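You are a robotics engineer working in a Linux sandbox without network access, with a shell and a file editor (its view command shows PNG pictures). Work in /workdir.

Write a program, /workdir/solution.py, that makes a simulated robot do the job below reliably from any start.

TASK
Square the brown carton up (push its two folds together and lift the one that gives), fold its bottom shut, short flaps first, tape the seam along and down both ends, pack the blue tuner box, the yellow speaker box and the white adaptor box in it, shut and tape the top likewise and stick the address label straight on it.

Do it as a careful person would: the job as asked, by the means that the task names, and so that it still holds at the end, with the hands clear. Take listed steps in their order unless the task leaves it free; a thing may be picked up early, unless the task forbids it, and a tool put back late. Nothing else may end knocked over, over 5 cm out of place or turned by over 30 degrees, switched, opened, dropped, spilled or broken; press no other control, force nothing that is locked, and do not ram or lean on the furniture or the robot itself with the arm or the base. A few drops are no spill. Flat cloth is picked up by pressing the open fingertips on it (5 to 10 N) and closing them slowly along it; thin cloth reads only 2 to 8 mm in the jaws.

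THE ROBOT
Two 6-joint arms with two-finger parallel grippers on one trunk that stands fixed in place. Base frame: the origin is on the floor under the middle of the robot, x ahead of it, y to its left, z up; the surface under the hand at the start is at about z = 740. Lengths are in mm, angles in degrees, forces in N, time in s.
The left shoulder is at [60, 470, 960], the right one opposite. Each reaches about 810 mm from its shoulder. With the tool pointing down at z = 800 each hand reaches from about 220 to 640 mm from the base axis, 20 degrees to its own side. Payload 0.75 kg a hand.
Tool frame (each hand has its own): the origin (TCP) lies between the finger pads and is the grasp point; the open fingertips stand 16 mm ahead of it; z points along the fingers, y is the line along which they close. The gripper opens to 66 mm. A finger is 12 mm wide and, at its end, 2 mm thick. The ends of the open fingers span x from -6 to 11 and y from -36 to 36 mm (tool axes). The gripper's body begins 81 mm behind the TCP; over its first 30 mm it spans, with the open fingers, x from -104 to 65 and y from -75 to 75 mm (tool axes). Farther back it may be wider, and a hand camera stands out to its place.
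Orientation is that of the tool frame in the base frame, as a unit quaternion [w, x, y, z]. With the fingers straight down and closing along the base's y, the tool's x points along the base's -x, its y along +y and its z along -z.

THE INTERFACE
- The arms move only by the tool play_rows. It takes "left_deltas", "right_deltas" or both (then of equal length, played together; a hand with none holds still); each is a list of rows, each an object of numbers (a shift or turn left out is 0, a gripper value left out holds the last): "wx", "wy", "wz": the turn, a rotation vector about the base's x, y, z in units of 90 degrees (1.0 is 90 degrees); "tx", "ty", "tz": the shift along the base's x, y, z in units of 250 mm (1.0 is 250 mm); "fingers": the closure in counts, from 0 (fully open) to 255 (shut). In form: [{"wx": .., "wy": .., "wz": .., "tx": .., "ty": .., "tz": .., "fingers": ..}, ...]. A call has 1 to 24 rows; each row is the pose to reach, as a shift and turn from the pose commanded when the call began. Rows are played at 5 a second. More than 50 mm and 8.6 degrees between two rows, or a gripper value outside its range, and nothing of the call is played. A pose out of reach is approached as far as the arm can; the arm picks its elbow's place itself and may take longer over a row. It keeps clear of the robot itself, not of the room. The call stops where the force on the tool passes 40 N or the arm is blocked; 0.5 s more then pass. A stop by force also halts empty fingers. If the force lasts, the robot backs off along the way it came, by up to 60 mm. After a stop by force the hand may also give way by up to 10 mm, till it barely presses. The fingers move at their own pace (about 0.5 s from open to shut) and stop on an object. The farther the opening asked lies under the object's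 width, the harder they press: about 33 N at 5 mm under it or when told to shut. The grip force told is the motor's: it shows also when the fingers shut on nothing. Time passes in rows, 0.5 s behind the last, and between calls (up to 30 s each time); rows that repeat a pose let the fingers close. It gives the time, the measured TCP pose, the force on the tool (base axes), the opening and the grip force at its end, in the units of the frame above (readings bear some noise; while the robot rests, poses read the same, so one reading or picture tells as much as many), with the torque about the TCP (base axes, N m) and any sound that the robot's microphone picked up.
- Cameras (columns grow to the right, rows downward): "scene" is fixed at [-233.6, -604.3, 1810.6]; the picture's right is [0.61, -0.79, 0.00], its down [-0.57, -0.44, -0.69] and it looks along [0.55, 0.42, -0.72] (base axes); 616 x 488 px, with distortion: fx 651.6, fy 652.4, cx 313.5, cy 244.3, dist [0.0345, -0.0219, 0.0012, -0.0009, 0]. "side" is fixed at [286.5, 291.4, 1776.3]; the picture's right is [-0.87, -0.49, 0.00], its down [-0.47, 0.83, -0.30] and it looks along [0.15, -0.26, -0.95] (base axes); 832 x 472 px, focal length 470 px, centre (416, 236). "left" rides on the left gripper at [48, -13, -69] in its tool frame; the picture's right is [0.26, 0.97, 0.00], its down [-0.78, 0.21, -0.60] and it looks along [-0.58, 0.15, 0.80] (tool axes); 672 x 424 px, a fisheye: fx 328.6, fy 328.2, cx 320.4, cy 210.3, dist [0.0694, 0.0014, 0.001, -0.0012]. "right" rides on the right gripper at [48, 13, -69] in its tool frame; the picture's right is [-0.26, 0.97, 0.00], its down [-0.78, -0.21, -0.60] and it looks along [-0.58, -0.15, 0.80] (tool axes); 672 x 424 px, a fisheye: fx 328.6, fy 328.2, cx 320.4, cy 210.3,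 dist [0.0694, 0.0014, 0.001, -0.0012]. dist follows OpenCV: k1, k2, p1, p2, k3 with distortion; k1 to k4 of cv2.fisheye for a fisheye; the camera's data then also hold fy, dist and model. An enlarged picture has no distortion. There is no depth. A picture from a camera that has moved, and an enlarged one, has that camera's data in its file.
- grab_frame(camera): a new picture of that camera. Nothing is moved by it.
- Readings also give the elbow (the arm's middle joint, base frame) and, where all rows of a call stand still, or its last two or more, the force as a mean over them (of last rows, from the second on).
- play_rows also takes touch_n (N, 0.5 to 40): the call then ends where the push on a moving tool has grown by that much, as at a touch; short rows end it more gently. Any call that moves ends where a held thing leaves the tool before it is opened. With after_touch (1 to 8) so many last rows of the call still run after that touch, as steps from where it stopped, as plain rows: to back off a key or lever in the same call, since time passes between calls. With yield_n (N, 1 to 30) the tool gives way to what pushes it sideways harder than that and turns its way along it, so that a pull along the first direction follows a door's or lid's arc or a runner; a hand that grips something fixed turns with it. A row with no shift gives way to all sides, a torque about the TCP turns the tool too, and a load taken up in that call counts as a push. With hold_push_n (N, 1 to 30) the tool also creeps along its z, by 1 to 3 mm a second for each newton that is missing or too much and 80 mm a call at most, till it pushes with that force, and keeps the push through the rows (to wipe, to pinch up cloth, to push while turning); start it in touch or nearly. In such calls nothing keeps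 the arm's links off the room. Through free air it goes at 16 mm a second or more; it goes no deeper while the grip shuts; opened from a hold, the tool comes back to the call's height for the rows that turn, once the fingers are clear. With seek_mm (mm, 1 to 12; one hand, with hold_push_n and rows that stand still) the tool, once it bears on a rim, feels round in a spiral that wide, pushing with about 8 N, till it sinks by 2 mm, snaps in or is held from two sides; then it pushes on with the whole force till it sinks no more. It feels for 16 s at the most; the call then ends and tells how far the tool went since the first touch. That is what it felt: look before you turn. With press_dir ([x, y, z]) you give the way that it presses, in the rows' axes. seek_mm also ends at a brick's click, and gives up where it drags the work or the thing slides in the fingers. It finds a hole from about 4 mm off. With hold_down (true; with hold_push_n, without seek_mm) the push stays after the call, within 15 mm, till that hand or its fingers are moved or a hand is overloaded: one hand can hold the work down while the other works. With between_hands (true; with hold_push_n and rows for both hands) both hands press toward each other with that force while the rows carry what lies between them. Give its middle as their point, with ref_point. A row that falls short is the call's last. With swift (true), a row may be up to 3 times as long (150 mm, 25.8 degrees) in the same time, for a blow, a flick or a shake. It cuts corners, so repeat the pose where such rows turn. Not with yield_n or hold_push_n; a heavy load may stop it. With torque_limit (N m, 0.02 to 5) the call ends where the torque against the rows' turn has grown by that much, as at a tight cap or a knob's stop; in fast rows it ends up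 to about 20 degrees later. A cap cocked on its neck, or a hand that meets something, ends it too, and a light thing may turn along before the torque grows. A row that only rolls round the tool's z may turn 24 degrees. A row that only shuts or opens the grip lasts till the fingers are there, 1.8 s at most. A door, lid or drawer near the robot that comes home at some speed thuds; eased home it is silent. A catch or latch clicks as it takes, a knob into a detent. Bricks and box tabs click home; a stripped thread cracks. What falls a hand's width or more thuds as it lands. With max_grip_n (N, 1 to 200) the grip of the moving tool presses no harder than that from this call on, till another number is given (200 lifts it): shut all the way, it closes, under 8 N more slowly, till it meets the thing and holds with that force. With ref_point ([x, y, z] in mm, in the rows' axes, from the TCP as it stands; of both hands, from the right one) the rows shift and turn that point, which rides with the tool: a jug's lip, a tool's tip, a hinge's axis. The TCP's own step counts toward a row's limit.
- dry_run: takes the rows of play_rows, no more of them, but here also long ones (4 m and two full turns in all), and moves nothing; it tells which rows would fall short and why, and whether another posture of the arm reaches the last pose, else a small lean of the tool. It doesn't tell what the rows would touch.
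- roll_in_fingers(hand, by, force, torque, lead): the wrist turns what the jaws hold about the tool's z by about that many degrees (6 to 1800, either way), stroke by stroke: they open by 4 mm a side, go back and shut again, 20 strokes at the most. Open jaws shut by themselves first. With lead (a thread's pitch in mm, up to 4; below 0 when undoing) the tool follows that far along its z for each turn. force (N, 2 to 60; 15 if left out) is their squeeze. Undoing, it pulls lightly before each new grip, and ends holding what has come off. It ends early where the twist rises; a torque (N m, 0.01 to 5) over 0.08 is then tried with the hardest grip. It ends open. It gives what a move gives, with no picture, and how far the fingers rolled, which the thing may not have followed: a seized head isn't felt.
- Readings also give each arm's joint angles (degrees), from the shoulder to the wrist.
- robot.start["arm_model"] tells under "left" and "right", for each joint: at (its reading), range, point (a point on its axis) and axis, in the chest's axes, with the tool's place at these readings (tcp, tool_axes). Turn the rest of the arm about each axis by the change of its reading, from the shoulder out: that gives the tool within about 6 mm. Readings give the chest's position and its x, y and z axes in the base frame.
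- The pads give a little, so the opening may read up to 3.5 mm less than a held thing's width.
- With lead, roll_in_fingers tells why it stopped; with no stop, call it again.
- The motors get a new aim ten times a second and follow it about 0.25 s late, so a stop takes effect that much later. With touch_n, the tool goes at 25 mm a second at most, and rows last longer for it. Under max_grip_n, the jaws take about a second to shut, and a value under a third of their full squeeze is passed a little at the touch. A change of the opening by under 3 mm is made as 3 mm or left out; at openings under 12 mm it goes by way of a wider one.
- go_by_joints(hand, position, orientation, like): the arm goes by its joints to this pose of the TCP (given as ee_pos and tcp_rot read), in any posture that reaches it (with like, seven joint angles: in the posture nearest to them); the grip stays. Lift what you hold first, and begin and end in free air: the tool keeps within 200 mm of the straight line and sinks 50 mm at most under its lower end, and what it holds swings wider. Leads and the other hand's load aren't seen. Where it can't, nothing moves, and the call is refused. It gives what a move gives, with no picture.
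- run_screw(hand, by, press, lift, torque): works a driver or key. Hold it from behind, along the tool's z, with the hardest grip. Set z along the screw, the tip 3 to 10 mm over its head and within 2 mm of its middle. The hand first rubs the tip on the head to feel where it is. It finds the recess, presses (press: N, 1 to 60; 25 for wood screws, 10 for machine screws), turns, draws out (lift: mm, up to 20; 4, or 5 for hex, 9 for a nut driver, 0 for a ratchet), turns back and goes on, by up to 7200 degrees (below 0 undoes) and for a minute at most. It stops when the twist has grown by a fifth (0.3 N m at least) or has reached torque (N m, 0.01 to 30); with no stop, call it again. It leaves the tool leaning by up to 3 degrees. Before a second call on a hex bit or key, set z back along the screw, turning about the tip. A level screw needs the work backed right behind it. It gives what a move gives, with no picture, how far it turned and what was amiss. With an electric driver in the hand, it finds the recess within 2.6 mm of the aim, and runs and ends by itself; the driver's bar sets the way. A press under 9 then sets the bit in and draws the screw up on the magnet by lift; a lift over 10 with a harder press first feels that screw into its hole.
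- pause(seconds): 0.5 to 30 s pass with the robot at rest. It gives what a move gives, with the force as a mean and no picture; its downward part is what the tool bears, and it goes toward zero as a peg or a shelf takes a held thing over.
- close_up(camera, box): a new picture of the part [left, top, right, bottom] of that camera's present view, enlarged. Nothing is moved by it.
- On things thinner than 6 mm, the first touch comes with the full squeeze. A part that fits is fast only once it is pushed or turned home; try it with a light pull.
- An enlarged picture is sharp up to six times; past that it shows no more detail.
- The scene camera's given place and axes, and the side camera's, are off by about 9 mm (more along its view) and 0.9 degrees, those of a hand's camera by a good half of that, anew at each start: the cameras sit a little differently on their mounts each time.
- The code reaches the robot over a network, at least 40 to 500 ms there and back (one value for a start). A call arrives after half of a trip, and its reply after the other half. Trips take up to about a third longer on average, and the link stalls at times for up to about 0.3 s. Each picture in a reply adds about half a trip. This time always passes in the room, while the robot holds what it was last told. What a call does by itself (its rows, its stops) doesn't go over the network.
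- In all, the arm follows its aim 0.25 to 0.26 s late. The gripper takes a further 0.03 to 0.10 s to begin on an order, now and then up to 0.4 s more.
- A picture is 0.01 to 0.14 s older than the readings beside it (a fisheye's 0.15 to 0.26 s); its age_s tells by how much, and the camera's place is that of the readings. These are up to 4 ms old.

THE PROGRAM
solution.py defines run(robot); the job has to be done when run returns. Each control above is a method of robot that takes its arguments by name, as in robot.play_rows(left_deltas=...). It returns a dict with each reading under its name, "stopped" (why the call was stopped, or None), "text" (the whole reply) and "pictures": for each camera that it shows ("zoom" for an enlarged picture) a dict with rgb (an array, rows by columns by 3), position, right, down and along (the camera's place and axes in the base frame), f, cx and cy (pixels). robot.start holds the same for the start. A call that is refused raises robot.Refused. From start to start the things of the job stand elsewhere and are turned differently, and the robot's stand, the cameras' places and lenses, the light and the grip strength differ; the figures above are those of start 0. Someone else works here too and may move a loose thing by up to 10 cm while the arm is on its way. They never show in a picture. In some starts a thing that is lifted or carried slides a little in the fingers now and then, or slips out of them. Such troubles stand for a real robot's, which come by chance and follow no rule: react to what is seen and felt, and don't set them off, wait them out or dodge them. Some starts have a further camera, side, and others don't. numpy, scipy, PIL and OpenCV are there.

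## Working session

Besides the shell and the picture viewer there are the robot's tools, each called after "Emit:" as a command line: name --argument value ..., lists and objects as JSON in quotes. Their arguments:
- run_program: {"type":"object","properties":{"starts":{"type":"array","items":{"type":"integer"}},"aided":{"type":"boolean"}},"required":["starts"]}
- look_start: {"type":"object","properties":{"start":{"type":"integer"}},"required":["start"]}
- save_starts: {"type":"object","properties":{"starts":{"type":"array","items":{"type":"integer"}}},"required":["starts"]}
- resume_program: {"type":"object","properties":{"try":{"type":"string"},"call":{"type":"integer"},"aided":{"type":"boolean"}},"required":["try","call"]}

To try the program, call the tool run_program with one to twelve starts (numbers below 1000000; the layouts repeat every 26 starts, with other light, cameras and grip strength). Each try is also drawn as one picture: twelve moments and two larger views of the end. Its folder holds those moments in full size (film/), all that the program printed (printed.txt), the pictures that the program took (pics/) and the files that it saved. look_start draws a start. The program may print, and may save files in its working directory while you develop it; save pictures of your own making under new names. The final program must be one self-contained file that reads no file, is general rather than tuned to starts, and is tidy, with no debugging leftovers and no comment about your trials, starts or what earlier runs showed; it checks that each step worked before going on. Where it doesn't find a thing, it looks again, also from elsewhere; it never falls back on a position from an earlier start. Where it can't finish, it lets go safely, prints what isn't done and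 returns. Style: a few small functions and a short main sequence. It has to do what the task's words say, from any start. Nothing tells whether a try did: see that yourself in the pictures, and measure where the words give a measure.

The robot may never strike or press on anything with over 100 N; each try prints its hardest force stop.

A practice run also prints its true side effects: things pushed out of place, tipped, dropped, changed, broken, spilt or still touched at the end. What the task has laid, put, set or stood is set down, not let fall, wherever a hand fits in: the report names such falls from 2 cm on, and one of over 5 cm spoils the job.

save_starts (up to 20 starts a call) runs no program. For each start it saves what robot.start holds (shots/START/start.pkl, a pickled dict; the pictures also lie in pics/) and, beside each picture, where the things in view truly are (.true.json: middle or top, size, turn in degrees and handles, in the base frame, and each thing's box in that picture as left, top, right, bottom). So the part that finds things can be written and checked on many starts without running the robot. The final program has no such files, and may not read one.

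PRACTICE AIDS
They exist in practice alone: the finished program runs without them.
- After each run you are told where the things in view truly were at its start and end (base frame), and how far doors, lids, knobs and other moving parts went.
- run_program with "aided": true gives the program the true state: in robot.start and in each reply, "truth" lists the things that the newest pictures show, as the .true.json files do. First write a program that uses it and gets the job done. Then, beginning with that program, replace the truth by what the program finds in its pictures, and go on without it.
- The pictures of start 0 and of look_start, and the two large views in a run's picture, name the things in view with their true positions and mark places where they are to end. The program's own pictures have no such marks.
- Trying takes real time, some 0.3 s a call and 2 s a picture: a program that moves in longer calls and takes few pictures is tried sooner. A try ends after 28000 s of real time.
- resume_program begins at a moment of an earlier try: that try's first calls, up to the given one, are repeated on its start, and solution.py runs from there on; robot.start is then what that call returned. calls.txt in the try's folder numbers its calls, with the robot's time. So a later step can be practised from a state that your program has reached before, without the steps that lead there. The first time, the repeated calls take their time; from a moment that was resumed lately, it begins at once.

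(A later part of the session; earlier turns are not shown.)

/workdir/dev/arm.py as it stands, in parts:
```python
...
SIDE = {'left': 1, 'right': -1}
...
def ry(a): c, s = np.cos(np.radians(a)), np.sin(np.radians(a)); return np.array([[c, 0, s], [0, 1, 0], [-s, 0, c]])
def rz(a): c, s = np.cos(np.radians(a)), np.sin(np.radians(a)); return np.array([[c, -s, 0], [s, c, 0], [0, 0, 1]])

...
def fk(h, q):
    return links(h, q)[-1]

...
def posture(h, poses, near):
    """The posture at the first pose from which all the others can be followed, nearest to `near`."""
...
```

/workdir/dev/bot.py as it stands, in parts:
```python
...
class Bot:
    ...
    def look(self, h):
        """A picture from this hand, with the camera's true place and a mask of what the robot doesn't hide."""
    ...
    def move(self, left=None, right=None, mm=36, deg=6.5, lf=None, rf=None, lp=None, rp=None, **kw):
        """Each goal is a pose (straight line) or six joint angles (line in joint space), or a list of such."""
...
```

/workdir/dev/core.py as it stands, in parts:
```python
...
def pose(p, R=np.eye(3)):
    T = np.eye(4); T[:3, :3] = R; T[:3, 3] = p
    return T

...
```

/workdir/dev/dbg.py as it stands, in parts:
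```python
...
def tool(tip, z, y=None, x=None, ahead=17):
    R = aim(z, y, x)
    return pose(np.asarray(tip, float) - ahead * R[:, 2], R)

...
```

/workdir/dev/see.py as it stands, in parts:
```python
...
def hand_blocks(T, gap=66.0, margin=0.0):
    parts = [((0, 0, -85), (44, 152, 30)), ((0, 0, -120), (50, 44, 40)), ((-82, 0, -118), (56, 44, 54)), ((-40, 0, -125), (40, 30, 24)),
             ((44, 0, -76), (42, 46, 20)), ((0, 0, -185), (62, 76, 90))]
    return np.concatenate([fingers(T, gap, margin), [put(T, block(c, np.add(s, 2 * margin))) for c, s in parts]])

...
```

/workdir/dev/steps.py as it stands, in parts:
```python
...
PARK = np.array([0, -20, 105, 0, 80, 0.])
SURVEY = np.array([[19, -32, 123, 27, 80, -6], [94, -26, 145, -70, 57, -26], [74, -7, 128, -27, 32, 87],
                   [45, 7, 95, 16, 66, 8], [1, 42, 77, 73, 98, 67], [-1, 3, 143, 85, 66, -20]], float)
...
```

View /tmp/m.png

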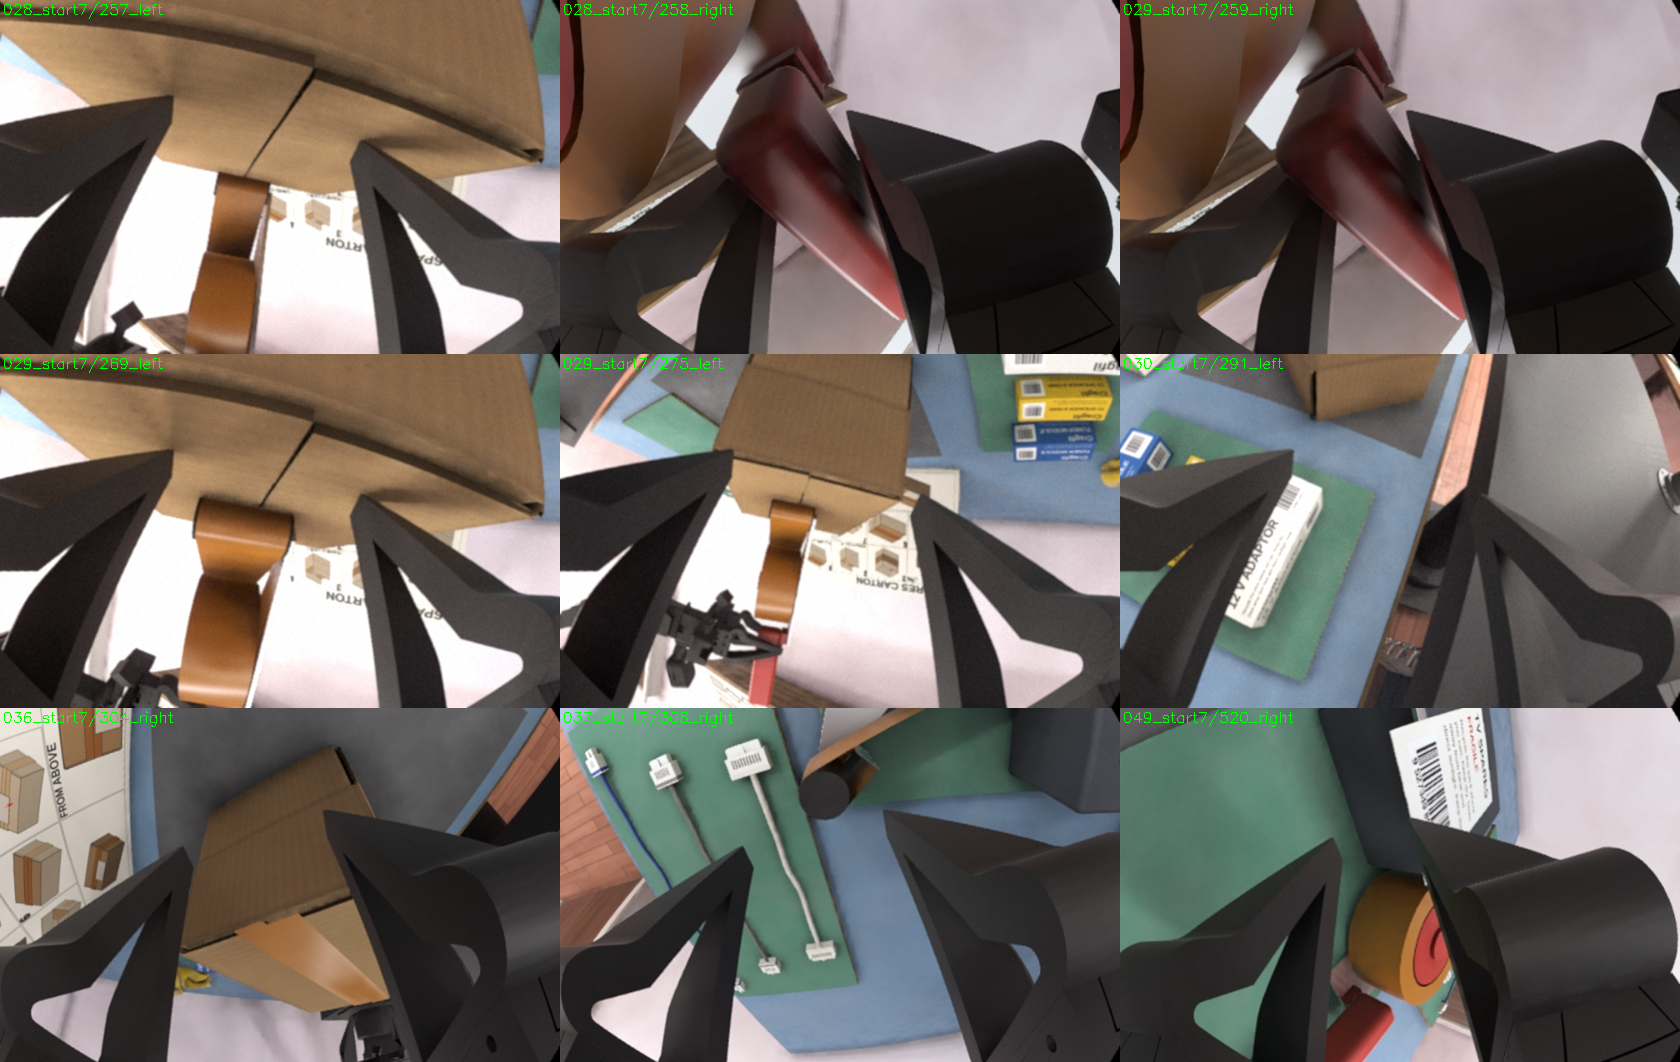

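```bash
mkdir -p /workdir/p; cd /workdir/dev; cat > rec.py <<'E'
import pickle
class Recorder:
    """Dev only: keeps every call and reply (pictures are in pics/)."""
    def __init__(self, robot):
        self.r, self.start, self.Refused, self.log, self.pics = robot, robot.start, robot.Refused, [], 0
        self.log.append(('start', {}, self.slim(robot.start)))
    def slim(self, r):
        return dict(r, pictures={c: {k: v for k, v in p.items() if k != 'rgb'} for c, p in r.get('pictures', {}).items()})
    def __getattr__(self, name):
        def call(**kw):
            try: r = getattr(self.r, name)(**kw)
            except self.Refused as e:
                self.log.append((name, kw, {'refused': str(e)})); raise
            self.log.append((name, kw, self.slim(r))); self.pics += len(r.get('pictures', {}))
            return r
        return call
    def save(self): pickle.dump(self.log, open('calls.pkl', 'wb'))
E
cat > e35.py <<'E'
def run(robot):
    robot = Recorder(robot); b = Bot(robot); things = dict(b.truth); views = []
    try:
        for q in SURVEY:
            b.move(left=q, right=q, free=0.7); b.move(left=q, right=q)
            for h in SIDE: views.append(b.look(h)); things.update(b.truth); views[-1]['truth'] = b.truth
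        for eye, at in (((300, 360, 1180), (500, 360, 760)), ((330, 330, 1050), (480, 330, 760)), ((270, 230, 1240), (410, 0, 840))):
            b.move(**{h: posture(h, [tool(np.multiply(eye, [1, s, 1]), np.multiply(np.subtract(at, eye), [1, s, 1]) + [60, 0, 0], x=-X, ahead=-69)], PARK) for h, s in SIDE.items()})
            for h in SIDE: views.append(b.look(h)); things.update(b.truth); views[-1]['truth'] = b.truth
        pickle.dump(([{k: x for k, x in v.items() if k not in ('smooth', 'chroma', 'rgb', 'clear')} for v in views], things, b.mount), open('survey.pkl', 'wb'))
        rng = np.random.default_rng(int(b.last['time'] * 1000) % 1000); n = 0
        while n < 22:
            Ts = {h: tool(np.array([rng.uniform(300, 560), s * rng.uniform(130, 450), rng.uniform(900, 1000)]), rz(s * rng.uniform(-90, 20)) @ ry(-rng.uniform(0, 55)) @ -Z, x=rz(rng.uniform(-70, 70)) @ -X) for h, s in SIDE.items()}
            qs = {h: posture(h, [T, pose([0, 0, -30]) @ T], PARK) for h, T in Ts.items()}
            if any(q is None or q[4] < 15 or hand_blocks(fk(h, q))[..., 2].min() < 895 or (SIDE[h] * hand_blocks(fk(h, q))[..., 1]).min() < 30 for h, q in qs.items()): continue
            if any(hand_blocks(fk(h, b.q[h] + t * (q - b.q[h])))[..., 2].min() < 880 for h, q in qs.items() for t in (.25, .5, .75)): continue
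            n += 1; b.move(**qs); d = rng.normal(0, 9, 3).clip(-20, 20)
            try: b.move(**{h: pose(d) @ T for h, T in Ts.items()}, mm=8)
            except ValueError: pass
    finally:
        robot.save()
E
./mk.sh core.py arm.py see.py bot.py steps.py dbg.py rec.py e35.py
```

```text
(no output)
```

Emit:
run_program --starts '[0,2,4,5,9,10,13,14,17,18,19,21]' --aided true

```text
start 0: the program ran to its end; ended at 137 s after 79 calls; force stops 0; side effects: none; picture: runs/054_start0/film.png
truly, at the start (base frame, mm): brown carton middle [432.0, -24.0, 742.0], turned -88.0 degrees; blue tuner box middle [438.0, 407.0, 768.0], turned 5.0 degrees; brown carton inside top [387.0, -26.0, 829.0], turned -88.0 degrees; yellow speaker box middle [440.0, 312.0, 766.0], turned 1.0 degrees; white adaptor box middle [442.0, 212.0, 772.0], turned -2.0 degrees; address label middle [522.0, -402.0, 823.0], turned -89.0 degrees; order board middle [440.0, 302.0, 744.0], turned 1.0 degrees; brown carton front bottom flap middle [338.0, -27.0, 742.0], turned to -0.0 degrees (shut 90.0, open 0.0); brown carton back bottom flap middle [343.0, -197.0, 752.0], turned to 0.1 degrees (shut 90.0, open 0.0); brown carton left bottom flap middle [341.0, 8.0, 749.0], turned to 0.1 degrees (shut 90.0, open 0.0); brown carton back wall middle [437.0, -194.0, 752.0], turned to 178.0 degrees (shut 90.0, open 0.0); brown carton left wall middle [431.0, 11.0, 749.0], turned to 2.0 degrees (shut 90.0, open 0.0); brown carton right bottom flap middle [348.0, -232.0, 745.0], turned to -0.1 degrees (shut 90.0, open 0.0); brown carton right wall middle [438.0, -230.0, 745.0], turned to 2.0 degrees (shut 90.0, open 0.0); brown carton left top flap middle [521.0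, 14.0, 749.0], turned to 0.1 degrees (shut 90.0, open 0.0); brown carton front top flap middle [526.0, -21.0, 742.0], turned to -0.0 degrees (shut 90.0, open 0.0)
truly, at the end (base frame, mm): brown carton middle [432.0, -24.0, 742.0], turned -88.0 degrees; blue tuner box middle [438.0, 407.0, 768.0], turned 5.0 degrees; brown carton inside top [387.0, -26.0, 829.0], turned -88.0 degrees; yellow speaker box middle [440.0, 312.0, 766.0], turned 1.0 degrees; white adaptor box middle [442.0, 212.0, 772.0], turned -2.0 degrees; address label middle [522.0, -402.0, 823.0], turned -89.0 degrees; label feeder middle [548.0, -402.0, 785.0], turned -89.0 degrees; brown carton right wall middle [438.0, -230.0, 745.0], turned to 2.0 degrees (shut 90.0, open 0.0); packing board middle [453.0, -459.0, 744.0], turned -89.0 degrees; brown carton back wall middle [437.0, -194.0, 752.0], turned to 178.0 degrees (shut 90.0, open 0.0); red tape gun middle [443.0, -531.0, 777.0], turned 1.0 degrees; brown carton right bottom flap middle [348.0, -232.0, 745.0], turned to -0.1 degrees (shut 90.0, open 0.0); brown carton right top flap middle [528.0, -226.0, 745.0], turned to -0.1 degrees (shut 90.0, open 0.0); order board middle [440.0, 302.0, 744.0], turned 1.0 degrees; brown carton back bottom flap middle [343.0, -197.0, 752.0], turned to 0.1 degrees (shut 90.0, open 0.0); brown carton back top flap middle [531.0, -191.0, 752.0], turned to 0.1 degrees (shut 90.0, open 0.0)
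truly, parts that move: brown carton front bottom flap turns from 90 (shut) to 0 (open) degrees: -0 at the start, -0 to -0 on the way, -0 at the end; brown carton back bottom flap turns from 90 (shut) to 0 (open) degrees: 0.1 at the start, 0.1 to 0.1 on the way, 0.1 at the end; brown carton left bottom flap turns from 90 (shut) to 0 (open) degrees: 0.1 at the start, 0.1 to 0.1 on the way, 0.1 at the end; brown carton back wall turns from 90 (shut) to 0 (open) degrees: 178 at the start, 178 to 178 on the way, 178 at the end; brown carton left wall turns from 90 (shut) to 0 (open) degrees: 2 at the start, 2 to 2 on the way, 2 at the end; brown carton right bottom flap turns from 90 (shut) to 0 (open) degrees: -0.1 at the start, -0.1 to -0.1 on the way, -0.1 at the end; brown carton right wall turns from 90 (shut) to 0 (open) degrees: 2 at the start, 2 to 2 on the way, 2 at the end; brown carton left top flap turns from 90 (shut) to 0 (open) degrees: 0.1 at the start, 0.1 to 0.1 on the way, 0.1 at the end

start 2: the program ran to its end; ended at 159 s after 80 calls; force stops 0; side effects: none; picture: runs/054_start2/film.png
truly, at the start (base frame, mm): brown carton middle [410.0, 59.0, 743.0], turned -84.0 degrees; blue tuner box middle [584.0, 369.0, 768.0], turned -91.0 degrees; brown carton inside top [366.0, 56.0, 830.0], turned -84.0 degrees; yellow speaker box middle [490.0, 377.0, 766.0], turned -94.0 degrees; white adaptor box middle [390.0, 385.0, 772.0], turned -98.0 degrees; address label middle [589.0, -297.0, 823.0], turned -106.0 degrees; brown carton back bottom flap middle [333.0, -119.0, 756.0], turned to 0.0 degrees (shut 90.0, open 0.0); brown carton back wall middle [427.0, -110.0, 755.0], turned to 178.0 degrees (shut 90.0, open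 0.0); brown carton front bottom flap middle [317.0, 50.0, 744.0], turned to -0.0 degrees (shut 90.0, open 0.0); brown carton left bottom flap middle [317.0, 86.0, 750.0], turned to 0.0 degrees (shut 90.0, open 0.0); brown carton back top flap middle [520.0, -101.0, 755.0], turned to 0.0 degrees (shut 90.0, open 0.0); brown carton left wall middle [407.0, 94.0, 750.0], turned to 2.0 degrees (shut 90.0, open 0.0); brown carton front top flap middle [504.0, 68.0, 743.0], turned to 0.2 degrees (shut 90.0, open 0.0); order board middle [480.0, 377.0, 744.0], turned -95.0 degrees; brown carton left top flap middle [496.0, 103.0, 749.0], turned to 0.1 degrees (shut 90.0, open 0.0); packing board middle [507.0, -331.0, 744.0], turned -106.0 degrees
truly, at the end (base frame, mm): brown carton middle [410.0, 59.0, 743.0], turned -84.0 degrees; blue tuner box middle [584.0, 369.0, 768.0], turned -91.0 degrees; brown carton inside top [366.0, 56.0, 830.0], turned -84.0 degrees; yellow speaker box middle [490.0, 377.0, 766.0], turned -94.0 degrees; white adaptor box middle [390.0, 385.0, 772.0], turned -98.0 degrees; address label middle [589.0, -297.0, 823.0], turned -106.0 degrees; brown carton left top flap middle [496.0, 103.0, 749.0], turned to 0.1 degrees (shut 90.0, open 0.0); red tape gun middle [476.0, -396.0, 777.0], turned -16.0 degrees; brown carton left wall middle [407.0, 94.0, 750.0], turned to 2.0 degrees (shut 90.0, open 0.0); brown carton front top flap middle [504.0, 68.0, 743.0], turned to 0.2 degrees (shut 90.0, open 0.0); packing board middle [507.0, -331.0, 744.0], turned -106.0 degrees; order board middle [480.0, 377.0, 744.0], turned -95.0 degrees; label feeder middle [614.0, -304.0, 785.0], turned -106.0 degrees; brown carton left bottom flap middle [317.0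, 86.0, 750.0], turned to 0.0 degrees (shut 90.0, open 0.0); brown carton front bottom flap middle [317.0, 50.0, 744.0], turned to -0.0 degrees (shut 90.0, open 0.0); brown carton right wall middle [430.0, -145.0, 749.0], turned to 2.0 degrees (shut 90.0, open 0.0)
truly, parts that move: brown carton back bottom flap turns from 90 (shut) to 0 (open) degrees: 0 at the start, 0 to 0 on the way, 0 at the end; brown carton back wall turns from 90 (shut) to 0 (open) degrees: 178 at the start, 178 to 178 on the way, 178 at the end; brown carton front bottom flap turns from 90 (shut) to 0 (open) degrees: -0 at the start, -0 to -0 on the way, -0 at the end; brown carton left bottom flap turns from 90 (shut) to 0 (open) degrees: 0 at the start, 0 to 0 on the way, 0 at the end; brown carton back top flap turns from 90 (shut) to 0 (open) degrees: 0 at the start, 0 to 0 on the way, 0 at the end; brown carton left wall turns from 90 (shut) to 0 (open) degrees: 2 at the start, 2 to 2 on the way, 2 at the end; brown carton front top flap turns from 90 (shut) to 0 (open) degrees: 0.2 at the start, 0.2 to 0.2 on the way, 0.2 at the end; brown carton left top flap turns from 90 (shut) to 0 (open) degrees: 0.1 at the start, 0.1 to 0.1 on the way, 0.1 at the end

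start 4: the program ran to its end; ended at 153 s after 79 calls; force stops 0; side effects: none; picture: runs/054_start4/film.png
truly, at the start (base frame, mm): blue tuner box middle [468.0, 311.0, 768.0], turned 90.0 degrees; brown carton inside top [413.0, -7.0, 829.0], turned -92.0 degrees; yellow speaker box middle [563.0, 305.0, 766.0], turned 87.0 degrees; white adaptor box middle [663.0, 298.0, 772.0], turned 83.0 degrees; address label middle [537.0, -365.0, 823.0], turned -90.0 degrees; brown carton back bottom flap middle [357.0, -175.0, 753.0], turned to 0.0 degrees (shut 90.0, open 0.0); brown carton right bottom flap middle [360.0, -211.0, 747.0], turned to -0.0 degrees (shut 90.0, open 0.0); brown carton front bottom flap middle [364.0, -6.0, 742.0], turned to -0.1 degrees (shut 90.0, open 0.0); brown carton back wall middle [451.0, -179.0, 753.0], turned to 178.0 degrees (shut 90.0, open 0.0); brown carton left bottom flap middle [369.0, 29.0, 749.0], turned to 0.1 degrees (shut 90.0, open 0.0); brown carton right wall middle [449.0, -215.0, 747.0], turned to 2.0 degrees (shut 90.0, open 0.0); brown carton left wall middle [459.0, 26.0, 749.0], turned to 2.0 degrees (shut 90.0, open 0.0); brown carton back top flap middle [545.0, -183.0, 753.0], turned to 0.0 degrees (shut 90.0, open 0.0); brown carton front top flap middle [551.0, -13.0, 742.0], turned to -0.1 degrees (shut 90.0, open 0.0); brown carton left top flap middle [549.0, 22.0, 749.0], turned to 0.1 degrees (shut 90.0, open 0.0); label feeder middle [563.0, -365.0, 785.0], turned -90.0 degrees
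truly, at the end (base frame, mm): blue tuner box middle [468.0, 311.0, 768.0], turned 90.0 degrees; brown carton inside top [413.0, -7.0, 829.0], turned -92.0 degrees; yellow speaker box middle [563.0, 305.0, 766.0], turned 87.0 degrees; white adaptor box middle [663.0, 298.0, 772.0], turned 83.0 degrees; address label middle [537.0, -365.0, 823.0], turned -90.0 degrees; brown carton back wall middle [451.0, -179.0, 753.0], turned to 178.0 degrees (shut 90.0, open 0.0); brown carton right wall middle [449.0, -215.0, 747.0], turned to 2.0 degrees (shut 90.0, open 0.0); brown carton back top flap middle [545.0, -183.0, 753.0], turned to 0.0 degrees (shut 90.0, open 0.0); brown carton back bottom flap middle [357.0, -175.0, 753.0], turned to 0.0 degrees (shut 90.0, open 0.0); brown carton right bottom flap middle [360.0, -211.0, 747.0], turned to -0.0 degrees (shut 90.0, open 0.0); label feeder middle [563.0, -365.0, 785.0], turned -90.0 degrees; packing board middle [467.0, -420.0, 744.0], turned -90.0 degrees; brown carton front top flap middle [551.0, -13.0, 742.0], turned to -0.1 degrees (shut 90.0, open 0.0); brown carton front bottom flap middle [364.0, -6.0, 742.0], turned to -0.1 degrees (shut 90.0, open 0.0); brown carton left wall middle [459.0, 26.0, 749.0], turned to 2.0 degrees (shut 90.0, open 0.0); brown carton left top flap middle [549.0, 22.0, 749.0], turned to 0.1 degrees (shut 90.0, open 0.0)
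truly, parts that move: brown carton back bottom flap turns from 90 (shut) to 0 (open) degrees: 0 at the start, 0 to 0 on the way, 0 at the end; brown carton right bottom flap turns from 90 (shut) to 0 (open) degrees: -0 at the start, -0 to -0 on the way, -0 at the end; brown carton front bottom flap turns from 90 (shut) to 0 (open) degrees: -0.1 at the start, -0.1 to -0.1 on the way, -0.1 at the end; brown carton back wall turns from 90 (shut) to 0 (open) degrees: 178 at the start, 178 to 178 on the way, 178 at the end; brown carton left bottom flap turns from 90 (shut) to 0 (open) degrees: 0.1 at the start, 0.1 to 0.1 on the way, 0.1 at the end; brown carton right wall turns from 90 (shut) to 0 (open) degrees: 2 at the start, 2 to 2 on the way, 2 at the end; brown carton left wall turns from 90 (shut) to 0 (open) degrees: 2 at the start, 2 to 2 on the way, 2 at the end; brown carton back top flap turns from 90 (shut) to 0 (open) degrees: 0 at the start, 0 to 0 on the way, 0 at the end

start 5: the program ran to its end; ended at 165 s after 79 calls; force stops 0; side effects: none; picture: runs/054_start5/film.png
truly, at the start (base frame, mm): blue tuner box middle [480.0, 423.0, 768.0], turned 4.0 degrees; brown carton inside top [428.0, -32.0, 829.0], turned -101.0 degrees; yellow speaker box middle [482.0, 328.0, 766.0], turned 1.0 degrees; white adaptor box middle [483.0, 228.0, 772.0], turned -2.0 degrees; address label middle [597.0, -410.0, 823.0], turned -90.0 degrees; brown carton left bottom flap middle [390.0, 11.0, 749.0], turned to 0.1 degrees (shut 90.0, open 0.0); brown carton back bottom flap middle [346.0, -190.0, 753.0], turned to 0.0 degrees (shut 90.0, open 0.0); brown carton front bottom flap middle [380.0, -23.0, 742.0], turned to 0.1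 degrees (shut 90.0, open 0.0); brown carton right bottom flap middle [343.0, -225.0, 746.0], turned to -0.0 degrees (shut 90.0, open 0.0); brown carton left wall middle [478.0, -7.0, 749.0], turned to 2.0 degrees (shut 90.0, open 0.0); brown carton back wall middle [438.0, -208.0, 753.0], turned to 178.0 degrees (shut 90.0, open 0.0); order board middle [482.0, 318.0, 744.0], turned 1.0 degrees; brown carton right wall middle [432.0, -243.0, 746.0], turned to 2.0 degrees (shut 90.0, open 0.0); brown carton left top flap middle [567.0, -24.0, 749.0], turned to 0.1 degrees (shut 90.0, open 0.0); brown carton back top flap middle [530.0, -226.0, 753.0], turned to -0.1 degrees (shut 90.0, open 0.0); brown carton front top flap middle [564.0, -60.0, 743.0], turned to -0.0 degrees (shut 90.0, open 0.0)
truly, at the end (base frame, mm): blue tuner box middle [480.0, 423.0, 768.0], turned 4.0 degrees; brown carton inside top [428.0, -32.0, 829.0], turned -101.0 degrees; yellow speaker box middle [482.0, 328.0, 766.0], turned 1.0 degrees; white adaptor box middle [483.0, 228.0, 772.0], turned -2.0 degrees; address label middle [597.0, -410.0, 823.0], turned -90.0 degrees; order board middle [482.0, 318.0, 744.0], turned 1.0 degrees; brown carton back top flap middle [530.0, -226.0, 753.0], turned to -0.1 degrees (shut 90.0, open 0.0); brown carton back wall middle [438.0, -208.0, 753.0], turned to 178.0 degrees (shut 90.0, open 0.0); brown carton right top flap middle [520.0, -260.0, 747.0], turned to 0.4 degrees (shut 90.0, open 0.0); brown carton right wall middle [432.0, -243.0, 746.0], turned to 2.0 degrees (shut 90.0, open 0.0); brown carton front top flap middle [564.0, -60.0, 743.0], turned to -0.0 degrees (shut 90.0, open 0.0); brown carton left top flap middle [567.0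, -24.0, 749.0], turned to 0.1 degrees (shut 90.0, open 0.0); brown carton back bottom flap middle [346.0, -190.0, 753.0], turned to 0.0 degrees (shut 90.0, open 0.0); brown carton left wall middle [478.0, -7.0, 749.0], turned to 2.0 degrees (shut 90.0, open 0.0); brown carton right bottom flap middle [343.0, -225.0, 746.0], turned to -0.0 degrees (shut 90.0, open 0.0); brown carton front bottom flap middle [380.0, -23.0, 742.0], turned to 0.1 degrees (shut 90.0, open 0.0)
truly, parts that move: brown carton left bottom flap turns from 90 (shut) to 0 (open) degrees: 0.1 at the start, 0.1 to 0.1 on the way, 0.1 at the end; brown carton back bottom flap turns from 90 (shut) to 0 (open) degrees: 0 at the start, 0 to 0 on the way, 0 at the end; brown carton front bottom flap turns from 90 (shut) to 0 (open) degrees: 0.1 at the start, 0.1 to 0.1 on the way, 0.1 at the end; brown carton right bottom flap turns from 90 (shut) to 0 (open) degrees: -0 at the start, -0 to -0 on the way, -0 at the end; brown carton left wall turns from 90 (shut) to 0 (open) degrees: 2 at the start, 2 to 2 on the way, 2 at the end; brown carton back wall turns from 90 (shut) to 0 (open) degrees: 178 at the start, 178 to 178 on the way, 178 at the end; brown carton right wall turns from 90 (shut) to 0 (open) degrees: 2 at the start, 2 to 2 on the way, 2 at the end; brown carton left top flap turns from 90 (shut) to 0 (open) degrees: 0.1 at the start, 0.1 to 0.1 on the way, 0.1 at the end

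start 9: the program ran to its end; ended at 147 s after 79 calls; force stops 0; side effects: none; picture: runs/054_start9/film.png
truly, at the start (base frame, mm): blue tuner box middle [646.0, 381.0, 768.0], turned -87.0 degrees; brown carton inside top [444.0, 93.0, 830.0], turned -104.0 degrees; yellow speaker box middle [551.0, 382.0, 766.0], turned -90.0 degrees; white adaptor box middle [451.0, 383.0, 772.0], turned -94.0 degrees; address label middle [597.0, -250.0, 823.0], turned -97.0 degrees; brown carton back bottom flap middle [356.0, -61.0, 755.0], turned to 0.0 degrees (shut 90.0, open 0.0); brown carton right bottom flap middle [351.0, -96.0, 748.0], turned to -0.0 degrees (shut 90.0, open 0.0); brown carton back wall middle [447.0, -83.0, 755.0], turned to 178.0 degrees (shut 90.0, open 0.0); brown carton right wall middle [439.0, -118.0, 748.0], turned to 2.0 degrees (shut 90.0, open 0.0); brown carton front bottom flap middle [396.0, 104.0, 743.0], turned to -0.1 degrees (shut 90.0, open 0.0); brown carton left bottom flap middle [408.0, 137.0, 750.0], turned to 0.1 degrees (shut 90.0, open 0.0); order board middle [541.0, 382.0, 744.0], turned -91.0 degrees; brown carton back top flap middle [538.0, -105.0, 755.0], turned to 0.0 degrees (shut 90.0, open 0.0); brown carton left wall middle [495.0, 116.0, 750.0], turned to 2.0 degrees (shut 90.0, open 0.0); brown carton right top flap middle [526.0, -139.0, 748.0], turned to 0.3 degrees (shut 90.0, open 0.0); brown carton front top flap middle [578.0, 60.0, 743.0], turned to -0.0 degrees (shut 90.0, open 0.0)
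truly, at the end (base frame, mm): blue tuner box middle [646.0, 381.0, 768.0], turned -87.0 degrees; brown carton inside top [444.0, 93.0, 830.0], turned -104.0 degrees; yellow speaker box middle [551.0, 382.0, 766.0], turned -90.0 degrees; white adaptor box middle [451.0, 383.0, 772.0], turned -94.0 degrees; address label middle [597.0, -250.0, 823.0], turned -97.0 degrees; red tape gun middle [500.0, -365.0, 777.0], turned -7.0 degrees; packing board middle [520.0, -296.0, 744.0], turned -97.0 degrees; order board middle [541.0, 382.0, 744.0], turned -91.0 degrees; label feeder middle [622.0, -253.0, 785.0], turned -97.0 degrees; brown carton left wall middle [495.0, 116.0, 750.0], turned to 2.0 degrees (shut 90.0, open 0.0); brown carton left top flap middle [583.0, 95.0, 750.0], turned to 0.0 degrees (shut 90.0, open 0.0); brown carton left bottom flap middle [408.0, 137.0, 750.0], turned to 0.1 degrees (shut 90.0, open 0.0); brown carton right top flap middle [526.0, -139.0, 748.0], turned to 0.3 degrees (shut 90.0, open 0.0); brown carton right wall middle [439.0, -118.0, 748.0], turned to 2.0 degrees (shut 90.0, open 0.0); brown carton front top flap middle [578.0, 60.0, 743.0], turned to -0.0 degrees (shut 90.0, open 0.0); white lead plug middle [646.0, -493.0, 752.0], turned 0.0 degrees
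truly, parts that move: brown carton back bottom flap turns from 90 (shut) to 0 (open) degrees: 0 at the start, 0 to 0 on the way, 0 at the end; brown carton right bottom flap turns from 90 (shut) to 0 (open) degrees: -0 at the start, -0 to -0 on the way, -0 at the end; brown carton back wall turns from 90 (shut) to 0 (open) degrees: 178 at the start, 178 to 178 on the way, 178 at the end; brown carton right wall turns from 90 (shut) to 0 (open) degrees: 2 at the start, 2 to 2 on the way, 2 at the end; brown carton front bottom flap turns from 90 (shut) to 0 (open) degrees: -0.1 at the start, -0.1 to -0.1 on the way, -0.1 at the end; brown carton left bottom flap turns from 90 (shut) to 0 (open) degrees: 0.1 at the start, 0.1 to 0.1 on the way, 0.1 at the end; brown carton back top flap turns from 90 (shut) to 0 (open) degrees: 0 at the start, 0 to 0 on the way, 0 at the end; brown carton left wall turns from 90 (shut) to 0 (open) degrees: 2 at the start, 2 to 2 on the way, 2 at the end

start 10: the program ran to its end; ended at 152 s after 79 calls; force stops 0; side effects: none; picture: runs/054_start10/film.png
truly, at the start (base frame, mm): brown carton middle [480.0, 158.0, 743.0], turned -90.0 degrees; blue tuner box middle [576.0, 454.0, 768.0], turned -94.0 degrees; brown carton inside top [436.0, 159.0, 829.0], turned -90.0 degrees; yellow speaker box middle [482.0, 466.0, 766.0], turned -97.0 degrees; white adaptor box middle [383.0, 479.0, 772.0], turned -100.0 degrees; address label middle [538.0, -205.0, 823.0], turned -96.0 degrees; brown carton back bottom flap middle [386.0, -12.0, 753.0], turned to 0.0 degrees (shut 90.0, open 0.0); brown carton back wall middle [480.0, -12.0, 753.0], turned to 178.0 degrees (shut 90.0, open 0.0); brown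 carton front bottom flap middle [386.0, 158.0, 743.0], turned to -0.0 degrees (shut 90.0, open 0.0); brown carton left bottom flap middle [390.0, 193.0, 749.0], turned to 0.1 degrees (shut 90.0, open 0.0); brown carton back top flap middle [574.0, -12.0, 753.0], turned to 0.0 degrees (shut 90.0, open 0.0); brown carton left wall middle [480.0, 193.0, 749.0], turned to 2.0 degrees (shut 90.0, open 0.0); label feeder middle [564.0, -208.0, 785.0], turned -96.0 degrees; packing board middle [463.0, -252.0, 744.0], turned -96.0 degrees; brown carton front top flap middle [574.0, 158.0, 742.0], turned to 0.0 degrees (shut 90.0, open 0.0); order board middle [472.0, 467.0, 744.0], turned -97.0 degrees
truly, at the end (base frame, mm): blue tuner box middle [576.0, 454.0, 768.0], turned -94.0 degrees; brown carton inside top [436.0, 159.0, 829.0], turned -90.0 degrees; yellow speaker box middle [482.0, 466.0, 766.0], turned -97.0 degrees; white adaptor box middle [383.0, 479.0, 772.0], turned -100.0 degrees; address label middle [538.0, -205.0, 823.0], turned -96.0 degrees; red tape gun middle [443.0, -322.0, 777.0], turned -6.0 degrees; packing board middle [463.0, -252.0, 744.0], turned -96.0 degrees; brown carton left top flap middle [570.0, 193.0, 749.0], turned to 0.1 degrees (shut 90.0, open 0.0); label feeder middle [564.0, -208.0, 785.0], turned -96.0 degrees; brown carton left wall middle [480.0, 193.0, 749.0], turned to 2.0 degrees (shut 90.0, open 0.0); brown carton front top flap middle [574.0, 158.0, 742.0], turned to 0.0 degrees (shut 90.0, open 0.0); white lead plug middle [596.0, -443.0, 752.0], turned 0.0 degrees; brown carton left bottom flap middle [390.0, 193.0, 749.0], turned to 0.1 degrees (shut 90.0, open 0.0); grey lead plug middle [584.0, -503.0, 752.0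], turned -2.0 degrees; brown carton front bottom flap middle [386.0, 158.0, 743.0], turned to -0.0 degrees (shut 90.0, open 0.0); order board middle [472.0, 467.0, 744.0], turned -97.0 degrees
truly, parts that move: brown carton back bottom flap turns from 90 (shut) to 0 (open) degrees: 0 at the start, 0 to 0 on the way, 0 at the end; brown carton back wall turns from 90 (shut) to 0 (open) degrees: 178 at the start, 178 to 178 on the way, 178 at the end; brown carton front bottom flap turns from 90 (shut) to 0 (open) degrees: -0 at the start, -0 to -0 on the way, -0 at the end; brown carton left bottom flap turns from 90 (shut) to 0 (open) degrees: 0.1 at the start, 0.1 to 0.1 on the way, 0.1 at the end; brown carton back top flap turns from 90 (shut) to 0 (open) degrees: 0 at the start, 0 to 0 on the way, 0 at the end; brown carton left wall turns from 90 (shut) to 0 (open) degrees: 2 at the start, 2 to 2 on the way, 2 at the end; brown carton front top flap turns from 90 (shut) to 0 (open) degrees: 0 at the start, 0 to 0 on the way, 0 at the end; brown carton right bottom flap turns from 90 (shut) to 0 (open) degrees: 0.2 at the start, 0.2 to 0.2 on the way, 0.2 at the end

start 13: the program ran to its end; ended at 162 s after 79 calls; force stops 0; side effects: none; picture: runs/054_start13/film.png
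truly, at the start (base frame, mm): brown carton middle [501.0, 9.0, 742.0], turned -90.0 degrees; blue tuner box middle [349.0, 337.0, 768.0], turned 93.0 degrees; brown carton inside top [457.0, 10.0, 829.0], turned -90.0 degrees; yellow speaker box middle [444.0, 337.0, 766.0], turned 90.0 degrees; white adaptor box middle [544.0, 336.0, 772.0], turned 87.0 degrees; address label middle [536.0, -356.0, 823.0], turned -93.0 degrees; brown carton back bottom flap middle [406.0, -160.0, 753.0], turned to 0.0 degrees (shut 90.0, open 0.0); brown carton front bottom flap middle [407.0, 9.0, 742.0], turned to -0.1 degrees (shut 90.0, open 0.0); brown carton back wall middle [500.0, -161.0, 753.0], turned to 178.0 degrees (shut 90.0, open 0.0); brown carton left bottom flap middle [412.0, 44.0, 749.0], turned to 0.1 degrees (shut 90.0, open 0.0); brown carton left wall middle [502.0, 44.0, 749.0], turned to 2.0 degrees (shut 90.0, open 0.0); brown carton back top flap middle [594.0, -162.0, 753.0], turned to 0.0 degrees (shut 90.0, open 0.0); brown carton front top flap middle [595.0, 8.0, 742.0], turned to 0.1 degrees (shut 90.0, open 0.0); order board middle [454.0, 337.0, 744.0], turned 90.0 degrees; brown carton left top flap middle [591.0, 43.0, 749.0], turned to 0.1 degrees (shut 90.0, open 0.0); label feeder middle [562.0, -358.0, 785.0], turned -93.0 degrees
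truly, at the end (base frame, mm): brown carton middle [501.0, 9.0, 742.0], turned -90.0 degrees; blue tuner box middle [349.0, 337.0, 768.0], turned 93.0 degrees; brown carton inside top [457.0, 10.0, 829.0], turned -90.0 degrees; yellow speaker box middle [444.0, 337.0, 766.0], turned 90.0 degrees; white adaptor box middle [544.0, 336.0, 772.0], turned 87.0 degrees; address label middle [536.0, -356.0, 823.0], turned -93.0 degrees; label feeder middle [562.0, -358.0, 785.0], turned -93.0 degrees; brown carton left bottom flap middle [412.0, 44.0, 749.0], turned to 0.1 degrees (shut 90.0, open 0.0); packing board middle [463.0, -408.0, 744.0], turned -93.0 degrees; order board middle [454.0, 337.0, 744.0], turned 90.0 degrees; red tape gun middle [448.0, -478.0, 777.0], turned -3.0 degrees; brown carton right bottom flap middle [410.0, -196.0, 747.0], turned to 0.1 degrees (shut 90.0, open 0.0); brown carton right wall middle [500.0, -196.0, 746.0], turned to 2.0 degrees (shut 90.0, open 0.0); brown carton front bottom flap middle [407.0, 9.0, 742.0], turned to -0.1 degrees (shut 90.0, open 0.0); brown carton back wall middle [500.0, -161.0, 753.0], turned to 178.0 degrees (shut 90.0, open 0.0); brown carton back bottom flap middle [406.0, -160.0, 753.0], turned to 0.0 degrees (shut 90.0, open 0.0)
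truly, parts that move: brown carton back bottom flap turns from 90 (shut) to 0 (open) degrees: 0 at the start, 0 to 0 on the way, 0 at the end; brown carton front bottom flap turns from 90 (shut) to 0 (open) degrees: -0.1 at the start, -0.1 to -0.1 on the way, -0.1 at the end; brown carton back wall turns from 90 (shut) to 0 (open) degrees: 178 at the start, 178 to 178 on the way, 178 at the end; brown carton left bottom flap turns from 90 (shut) to 0 (open) degrees: 0.1 at the start, 0.1 to 0.1 on the way, 0.1 at the end; brown carton left wall turns from 90 (shut) to 0 (open) degrees: 2 at the start, 2 to 2 on the way, 2 at the end; brown carton back top flap turns from 90 (shut) to 0 (open) degrees: 0 at the start, 0 to 0 on the way, 0 at the end; brown carton front top flap turns from 90 (shut) to 0 (open) degrees: 0.1 at the start, 0.1 to 0.1 on the way, 0.1 at the end; brown carton left top flap turns from 90 (shut) to 0 (open) degrees: 0.1 at the start, 0.1 to 0.1 on the way, 0.1 at the end

start 14: the program ran to its end; ended at 129 s after 79 calls; force stops 0; side effects: none; picture: runs/054_start14/film.png
truly, at the start (base frame, mm): brown carton middle [467.0, 86.0, 742.0], turned -104.0 degrees; blue tuner box middle [583.0, 354.0, 768.0], turned -85.0 degrees; brown carton inside top [423.0, 97.0, 829.0], turned -104.0 degrees; yellow speaker box middle [488.0, 352.0, 766.0], turned -88.0 degrees; white adaptor box middle [388.0, 350.0, 772.0], turned -92.0 degrees; address label middle [537.0, -315.0, 823.0], turned -90.0 degrees; brown carton back bottom flap middle [335.0, -56.0, 752.0], turned to 0.1 degrees (shut 90.0, open 0.0); brown carton back wall middle [426.0, -79.0, 752.0], turned to 178.0 degrees (shut 90.0, open 0.0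); brown carton front bottom flap middle [376.0, 109.0, 742.0], turned to -0.0 degrees (shut 90.0, open 0.0); brown carton left bottom flap middle [388.0, 142.0, 749.0], turned to 0.1 degrees (shut 90.0, open 0.0); brown carton back top flap middle [517.0, -101.0, 752.0], turned to 0.1 degrees (shut 90.0, open 0.0); brown carton left wall middle [475.0, 120.0, 749.0], turned to 2.0 degrees (shut 90.0, open 0.0); brown carton front top flap middle [558.0, 63.0, 742.0], turned to -0.0 degrees (shut 90.0, open 0.0); brown carton left top flap middle [563.0, 98.0, 749.0], turned to 0.1 degrees (shut 90.0, open 0.0); order board middle [478.0, 352.0, 744.0], turned -89.0 degrees; label feeder middle [563.0, -315.0, 785.0], turned -90.0 degrees
truly, at the end (base frame, mm): brown carton middle [467.0, 86.0, 742.0], turned -104.0 degrees; blue tuner box middle [583.0, 354.0, 768.0], turned -85.0 degrees; brown carton inside top [423.0, 97.0, 829.0], turned -104.0 degrees; yellow speaker box middle [488.0, 352.0, 766.0], turned -88.0 degrees; white adaptor box middle [388.0, 350.0, 772.0], turned -92.0 degrees; address label middle [537.0, -315.0, 823.0], turned -90.0 degrees; red tape gun middle [456.0, -442.0, 777.0], turned 0.0 degrees; label feeder middle [563.0, -315.0, 785.0], turned -90.0 degrees; packing board middle [467.0, -370.0, 744.0], turned -90.0 degrees; order board middle [478.0, 352.0, 744.0], turned -89.0 degrees; brown carton left wall middle [475.0, 120.0, 749.0], turned to 2.0 degrees (shut 90.0, open 0.0); brown carton left top flap middle [563.0, 98.0, 749.0], turned to 0.1 degrees (shut 90.0, open 0.0); brown carton right top flap middle [504.0, -135.0, 745.0], turned to -0.1 degrees (shut 90.0, open 0.0); brown carton left bottom flap middle [388.0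, 142.0, 749.0], turned to 0.1 degrees (shut 90.0, open 0.0); brown carton right wall middle [417.0, -113.0, 745.0], turned to 2.0 degrees (shut 90.0, open 0.0); brown carton front top flap middle [558.0, 63.0, 742.0], turned to -0.0 degrees (shut 90.0, open 0.0)
truly, parts that move: brown carton back bottom flap turns from 90 (shut) to 0 (open) degrees: 0.1 at the start, 0.1 to 0.1 on the way, 0.1 at the end; brown carton back wall turns from 90 (shut) to 0 (open) degrees: 178 at the start, 178 to 178 on the way, 178 at the end; brown carton front bottom flap turns from 90 (shut) to 0 (open) degrees: -0 at the start, -0 to -0 on the way, -0 at the end; brown carton left bottom flap turns from 90 (shut) to 0 (open) degrees: 0.1 at the start, 0.1 to 0.1 on the way, 0.1 at the end; brown carton back top flap turns from 90 (shut) to 0 (open) degrees: 0.1 at the start, 0.1 to 0.1 on the way, 0.1 at the end; brown carton left wall turns from 90 (shut) to 0 (open) degrees: 2 at the start, 2 to 2 on the way, 2 at the end; brown carton front top flap turns from 90 (shut) to 0 (open) degrees: -0 at the start, -0 to -0 on the way, -0 at the end; brown carton left top flap turns from 90 (shut) to 0 (open) degrees: 0.1 at the start, 0.1 to 0.1 on the way, 0.1 at the end

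start 17: the program ran to its end; ended at 146 s after 79 calls; force stops 0; side effects: none; picture: runs/054_start17/film.png
truly, at the start (base frame, mm): blue tuner box middle [434.0, 378.0, 768.0], turned 4.0 degrees; brown carton inside top [422.0, -25.0, 829.0], turned -90.0 degrees; yellow speaker box middle [434.0, 283.0, 766.0], turned 1.0 degrees; white adaptor box middle [434.0, 183.0, 772.0], turned -3.0 degrees; address label middle [537.0, -415.0, 823.0], turned -90.0 degrees; brown carton back bottom flap middle [373.0, -195.0, 752.0], turned to 0.1 degrees (shut 90.0, open 0.0); brown carton front bottom flap middle [373.0, -25.0, 742.0], turned to -0.0 degrees (shut 90.0, open 0.0); brown carton right bottom flap middle [377.0, -230.0, 745.0], turned to -0.1 degrees (shut 90.0, open 0.0); brown carton left bottom flap middle [377.0, 10.0, 749.0], turned to 0.1 degrees (shut 90.0, open 0.0); order board middle [434.0, 273.0, 744.0], turned 0.0 degrees; brown carton back wall middle [467.0, -195.0, 752.0], turned to 178.0 degrees (shut 90.0, open 0.0); brown carton left wall middle [467.0, 10.0, 749.0], turned to 2.0 degrees (shut 90.0, open 0.0); brown carton right wall middle [467.0, -230.0, 745.0], turned to 2.0 degrees (shut 90.0, open 0.0); brown carton left top flap middle [557.0, 10.0, 749.0], turned to 0.1 degrees (shut 90.0, open 0.0); brown carton back top flap middle [561.0, -195.0, 752.0], turned to 0.1 degrees (shut 90.0, open 0.0); brown carton right top flap middle [557.0, -230.0, 745.0], turned to -0.1 degrees (shut 90.0, open 0.0)
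truly, at the end (base frame, mm): brown carton middle [467.0, -25.0, 742.0], turned -90.0 degrees; blue tuner box middle [434.0, 378.0, 768.0], turned 4.0 degrees; brown carton inside top [422.0, -25.0, 829.0], turned -90.0 degrees; yellow speaker box middle [434.0, 283.0, 766.0], turned 1.0 degrees; white adaptor box middle [434.0, 183.0, 772.0], turned -3.0 degrees; address label middle [537.0, -415.0, 823.0], turned -90.0 degrees; brown carton back wall middle [467.0, -195.0, 752.0], turned to 178.0 degrees (shut 90.0, open 0.0); brown carton right wall middle [467.0, -230.0, 745.0], turned to 2.0 degrees (shut 90.0, open 0.0); brown carton back top flap middle [561.0, -195.0, 752.0], turned to 0.1 degrees (shut 90.0, open 0.0); brown carton back bottom flap middle [373.0, -195.0, 752.0], turned to 0.1 degrees (shut 90.0, open 0.0); order board middle [434.0, 273.0, 744.0], turned 0.0 degrees; brown carton right top flap middle [557.0, -230.0, 745.0], turned to -0.1 degrees (shut 90.0, open 0.0); brown carton right bottom flap middle [377.0, -230.0, 745.0], turned to -0.1 degrees (shut 90.0, open 0.0); brown carton left wall middle [467.0, 10.0, 749.0], turned to 2.0 degrees (shut 90.0, open 0.0); brown carton front top flap middle [561.0, -25.0, 742.0], turned to -0.0 degrees (shut 90.0, open 0.0); brown carton front bottom flap middle [373.0, -25.0, 742.0], turned to -0.0 degrees (shut 90.0, open 0.0)
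truly, parts that move: brown carton back bottom flap turns from 90 (shut) to 0 (open) degrees: 0.1 at the start, 0.1 to 0.1 on the way, 0.1 at the end; brown carton front bottom flap turns from 90 (shut) to 0 (open) degrees: -0 at the start, -0 to -0 on the way, -0 at the end; brown carton right bottom flap turns from 90 (shut) to 0 (open) degrees: -0.1 at the start, -0.1 to -0.1 on the way, -0.1 at the end; brown carton left bottom flap turns from 90 (shut) to 0 (open) degrees: 0.1 at the start, 0.1 to 0.1 on the way, 0.1 at the end; brown carton back wall turns from 90 (shut) to 0 (open) degrees: 178 at the start, 178 to 178 on the way, 178 at the end; brown carton left wall turns from 90 (shut) to 0 (open) degrees: 2 at the start, 2 to 2 on the way, 2 at the end; brown carton right wall turns from 90 (shut) to 0 (open) degrees: 2 at the start, 2 to 2 on the way, 2 at the end; brown carton left top flap turns from 90 (shut) to 0 (open) degrees: 0.1 at the start, 0.1 to 0.1 on the way, 0.1 at the end

start 18: the program ran to its end; ended at 135 s after 79 calls; force stops 0; side effects: none; picture: runs/054_start18/film.png
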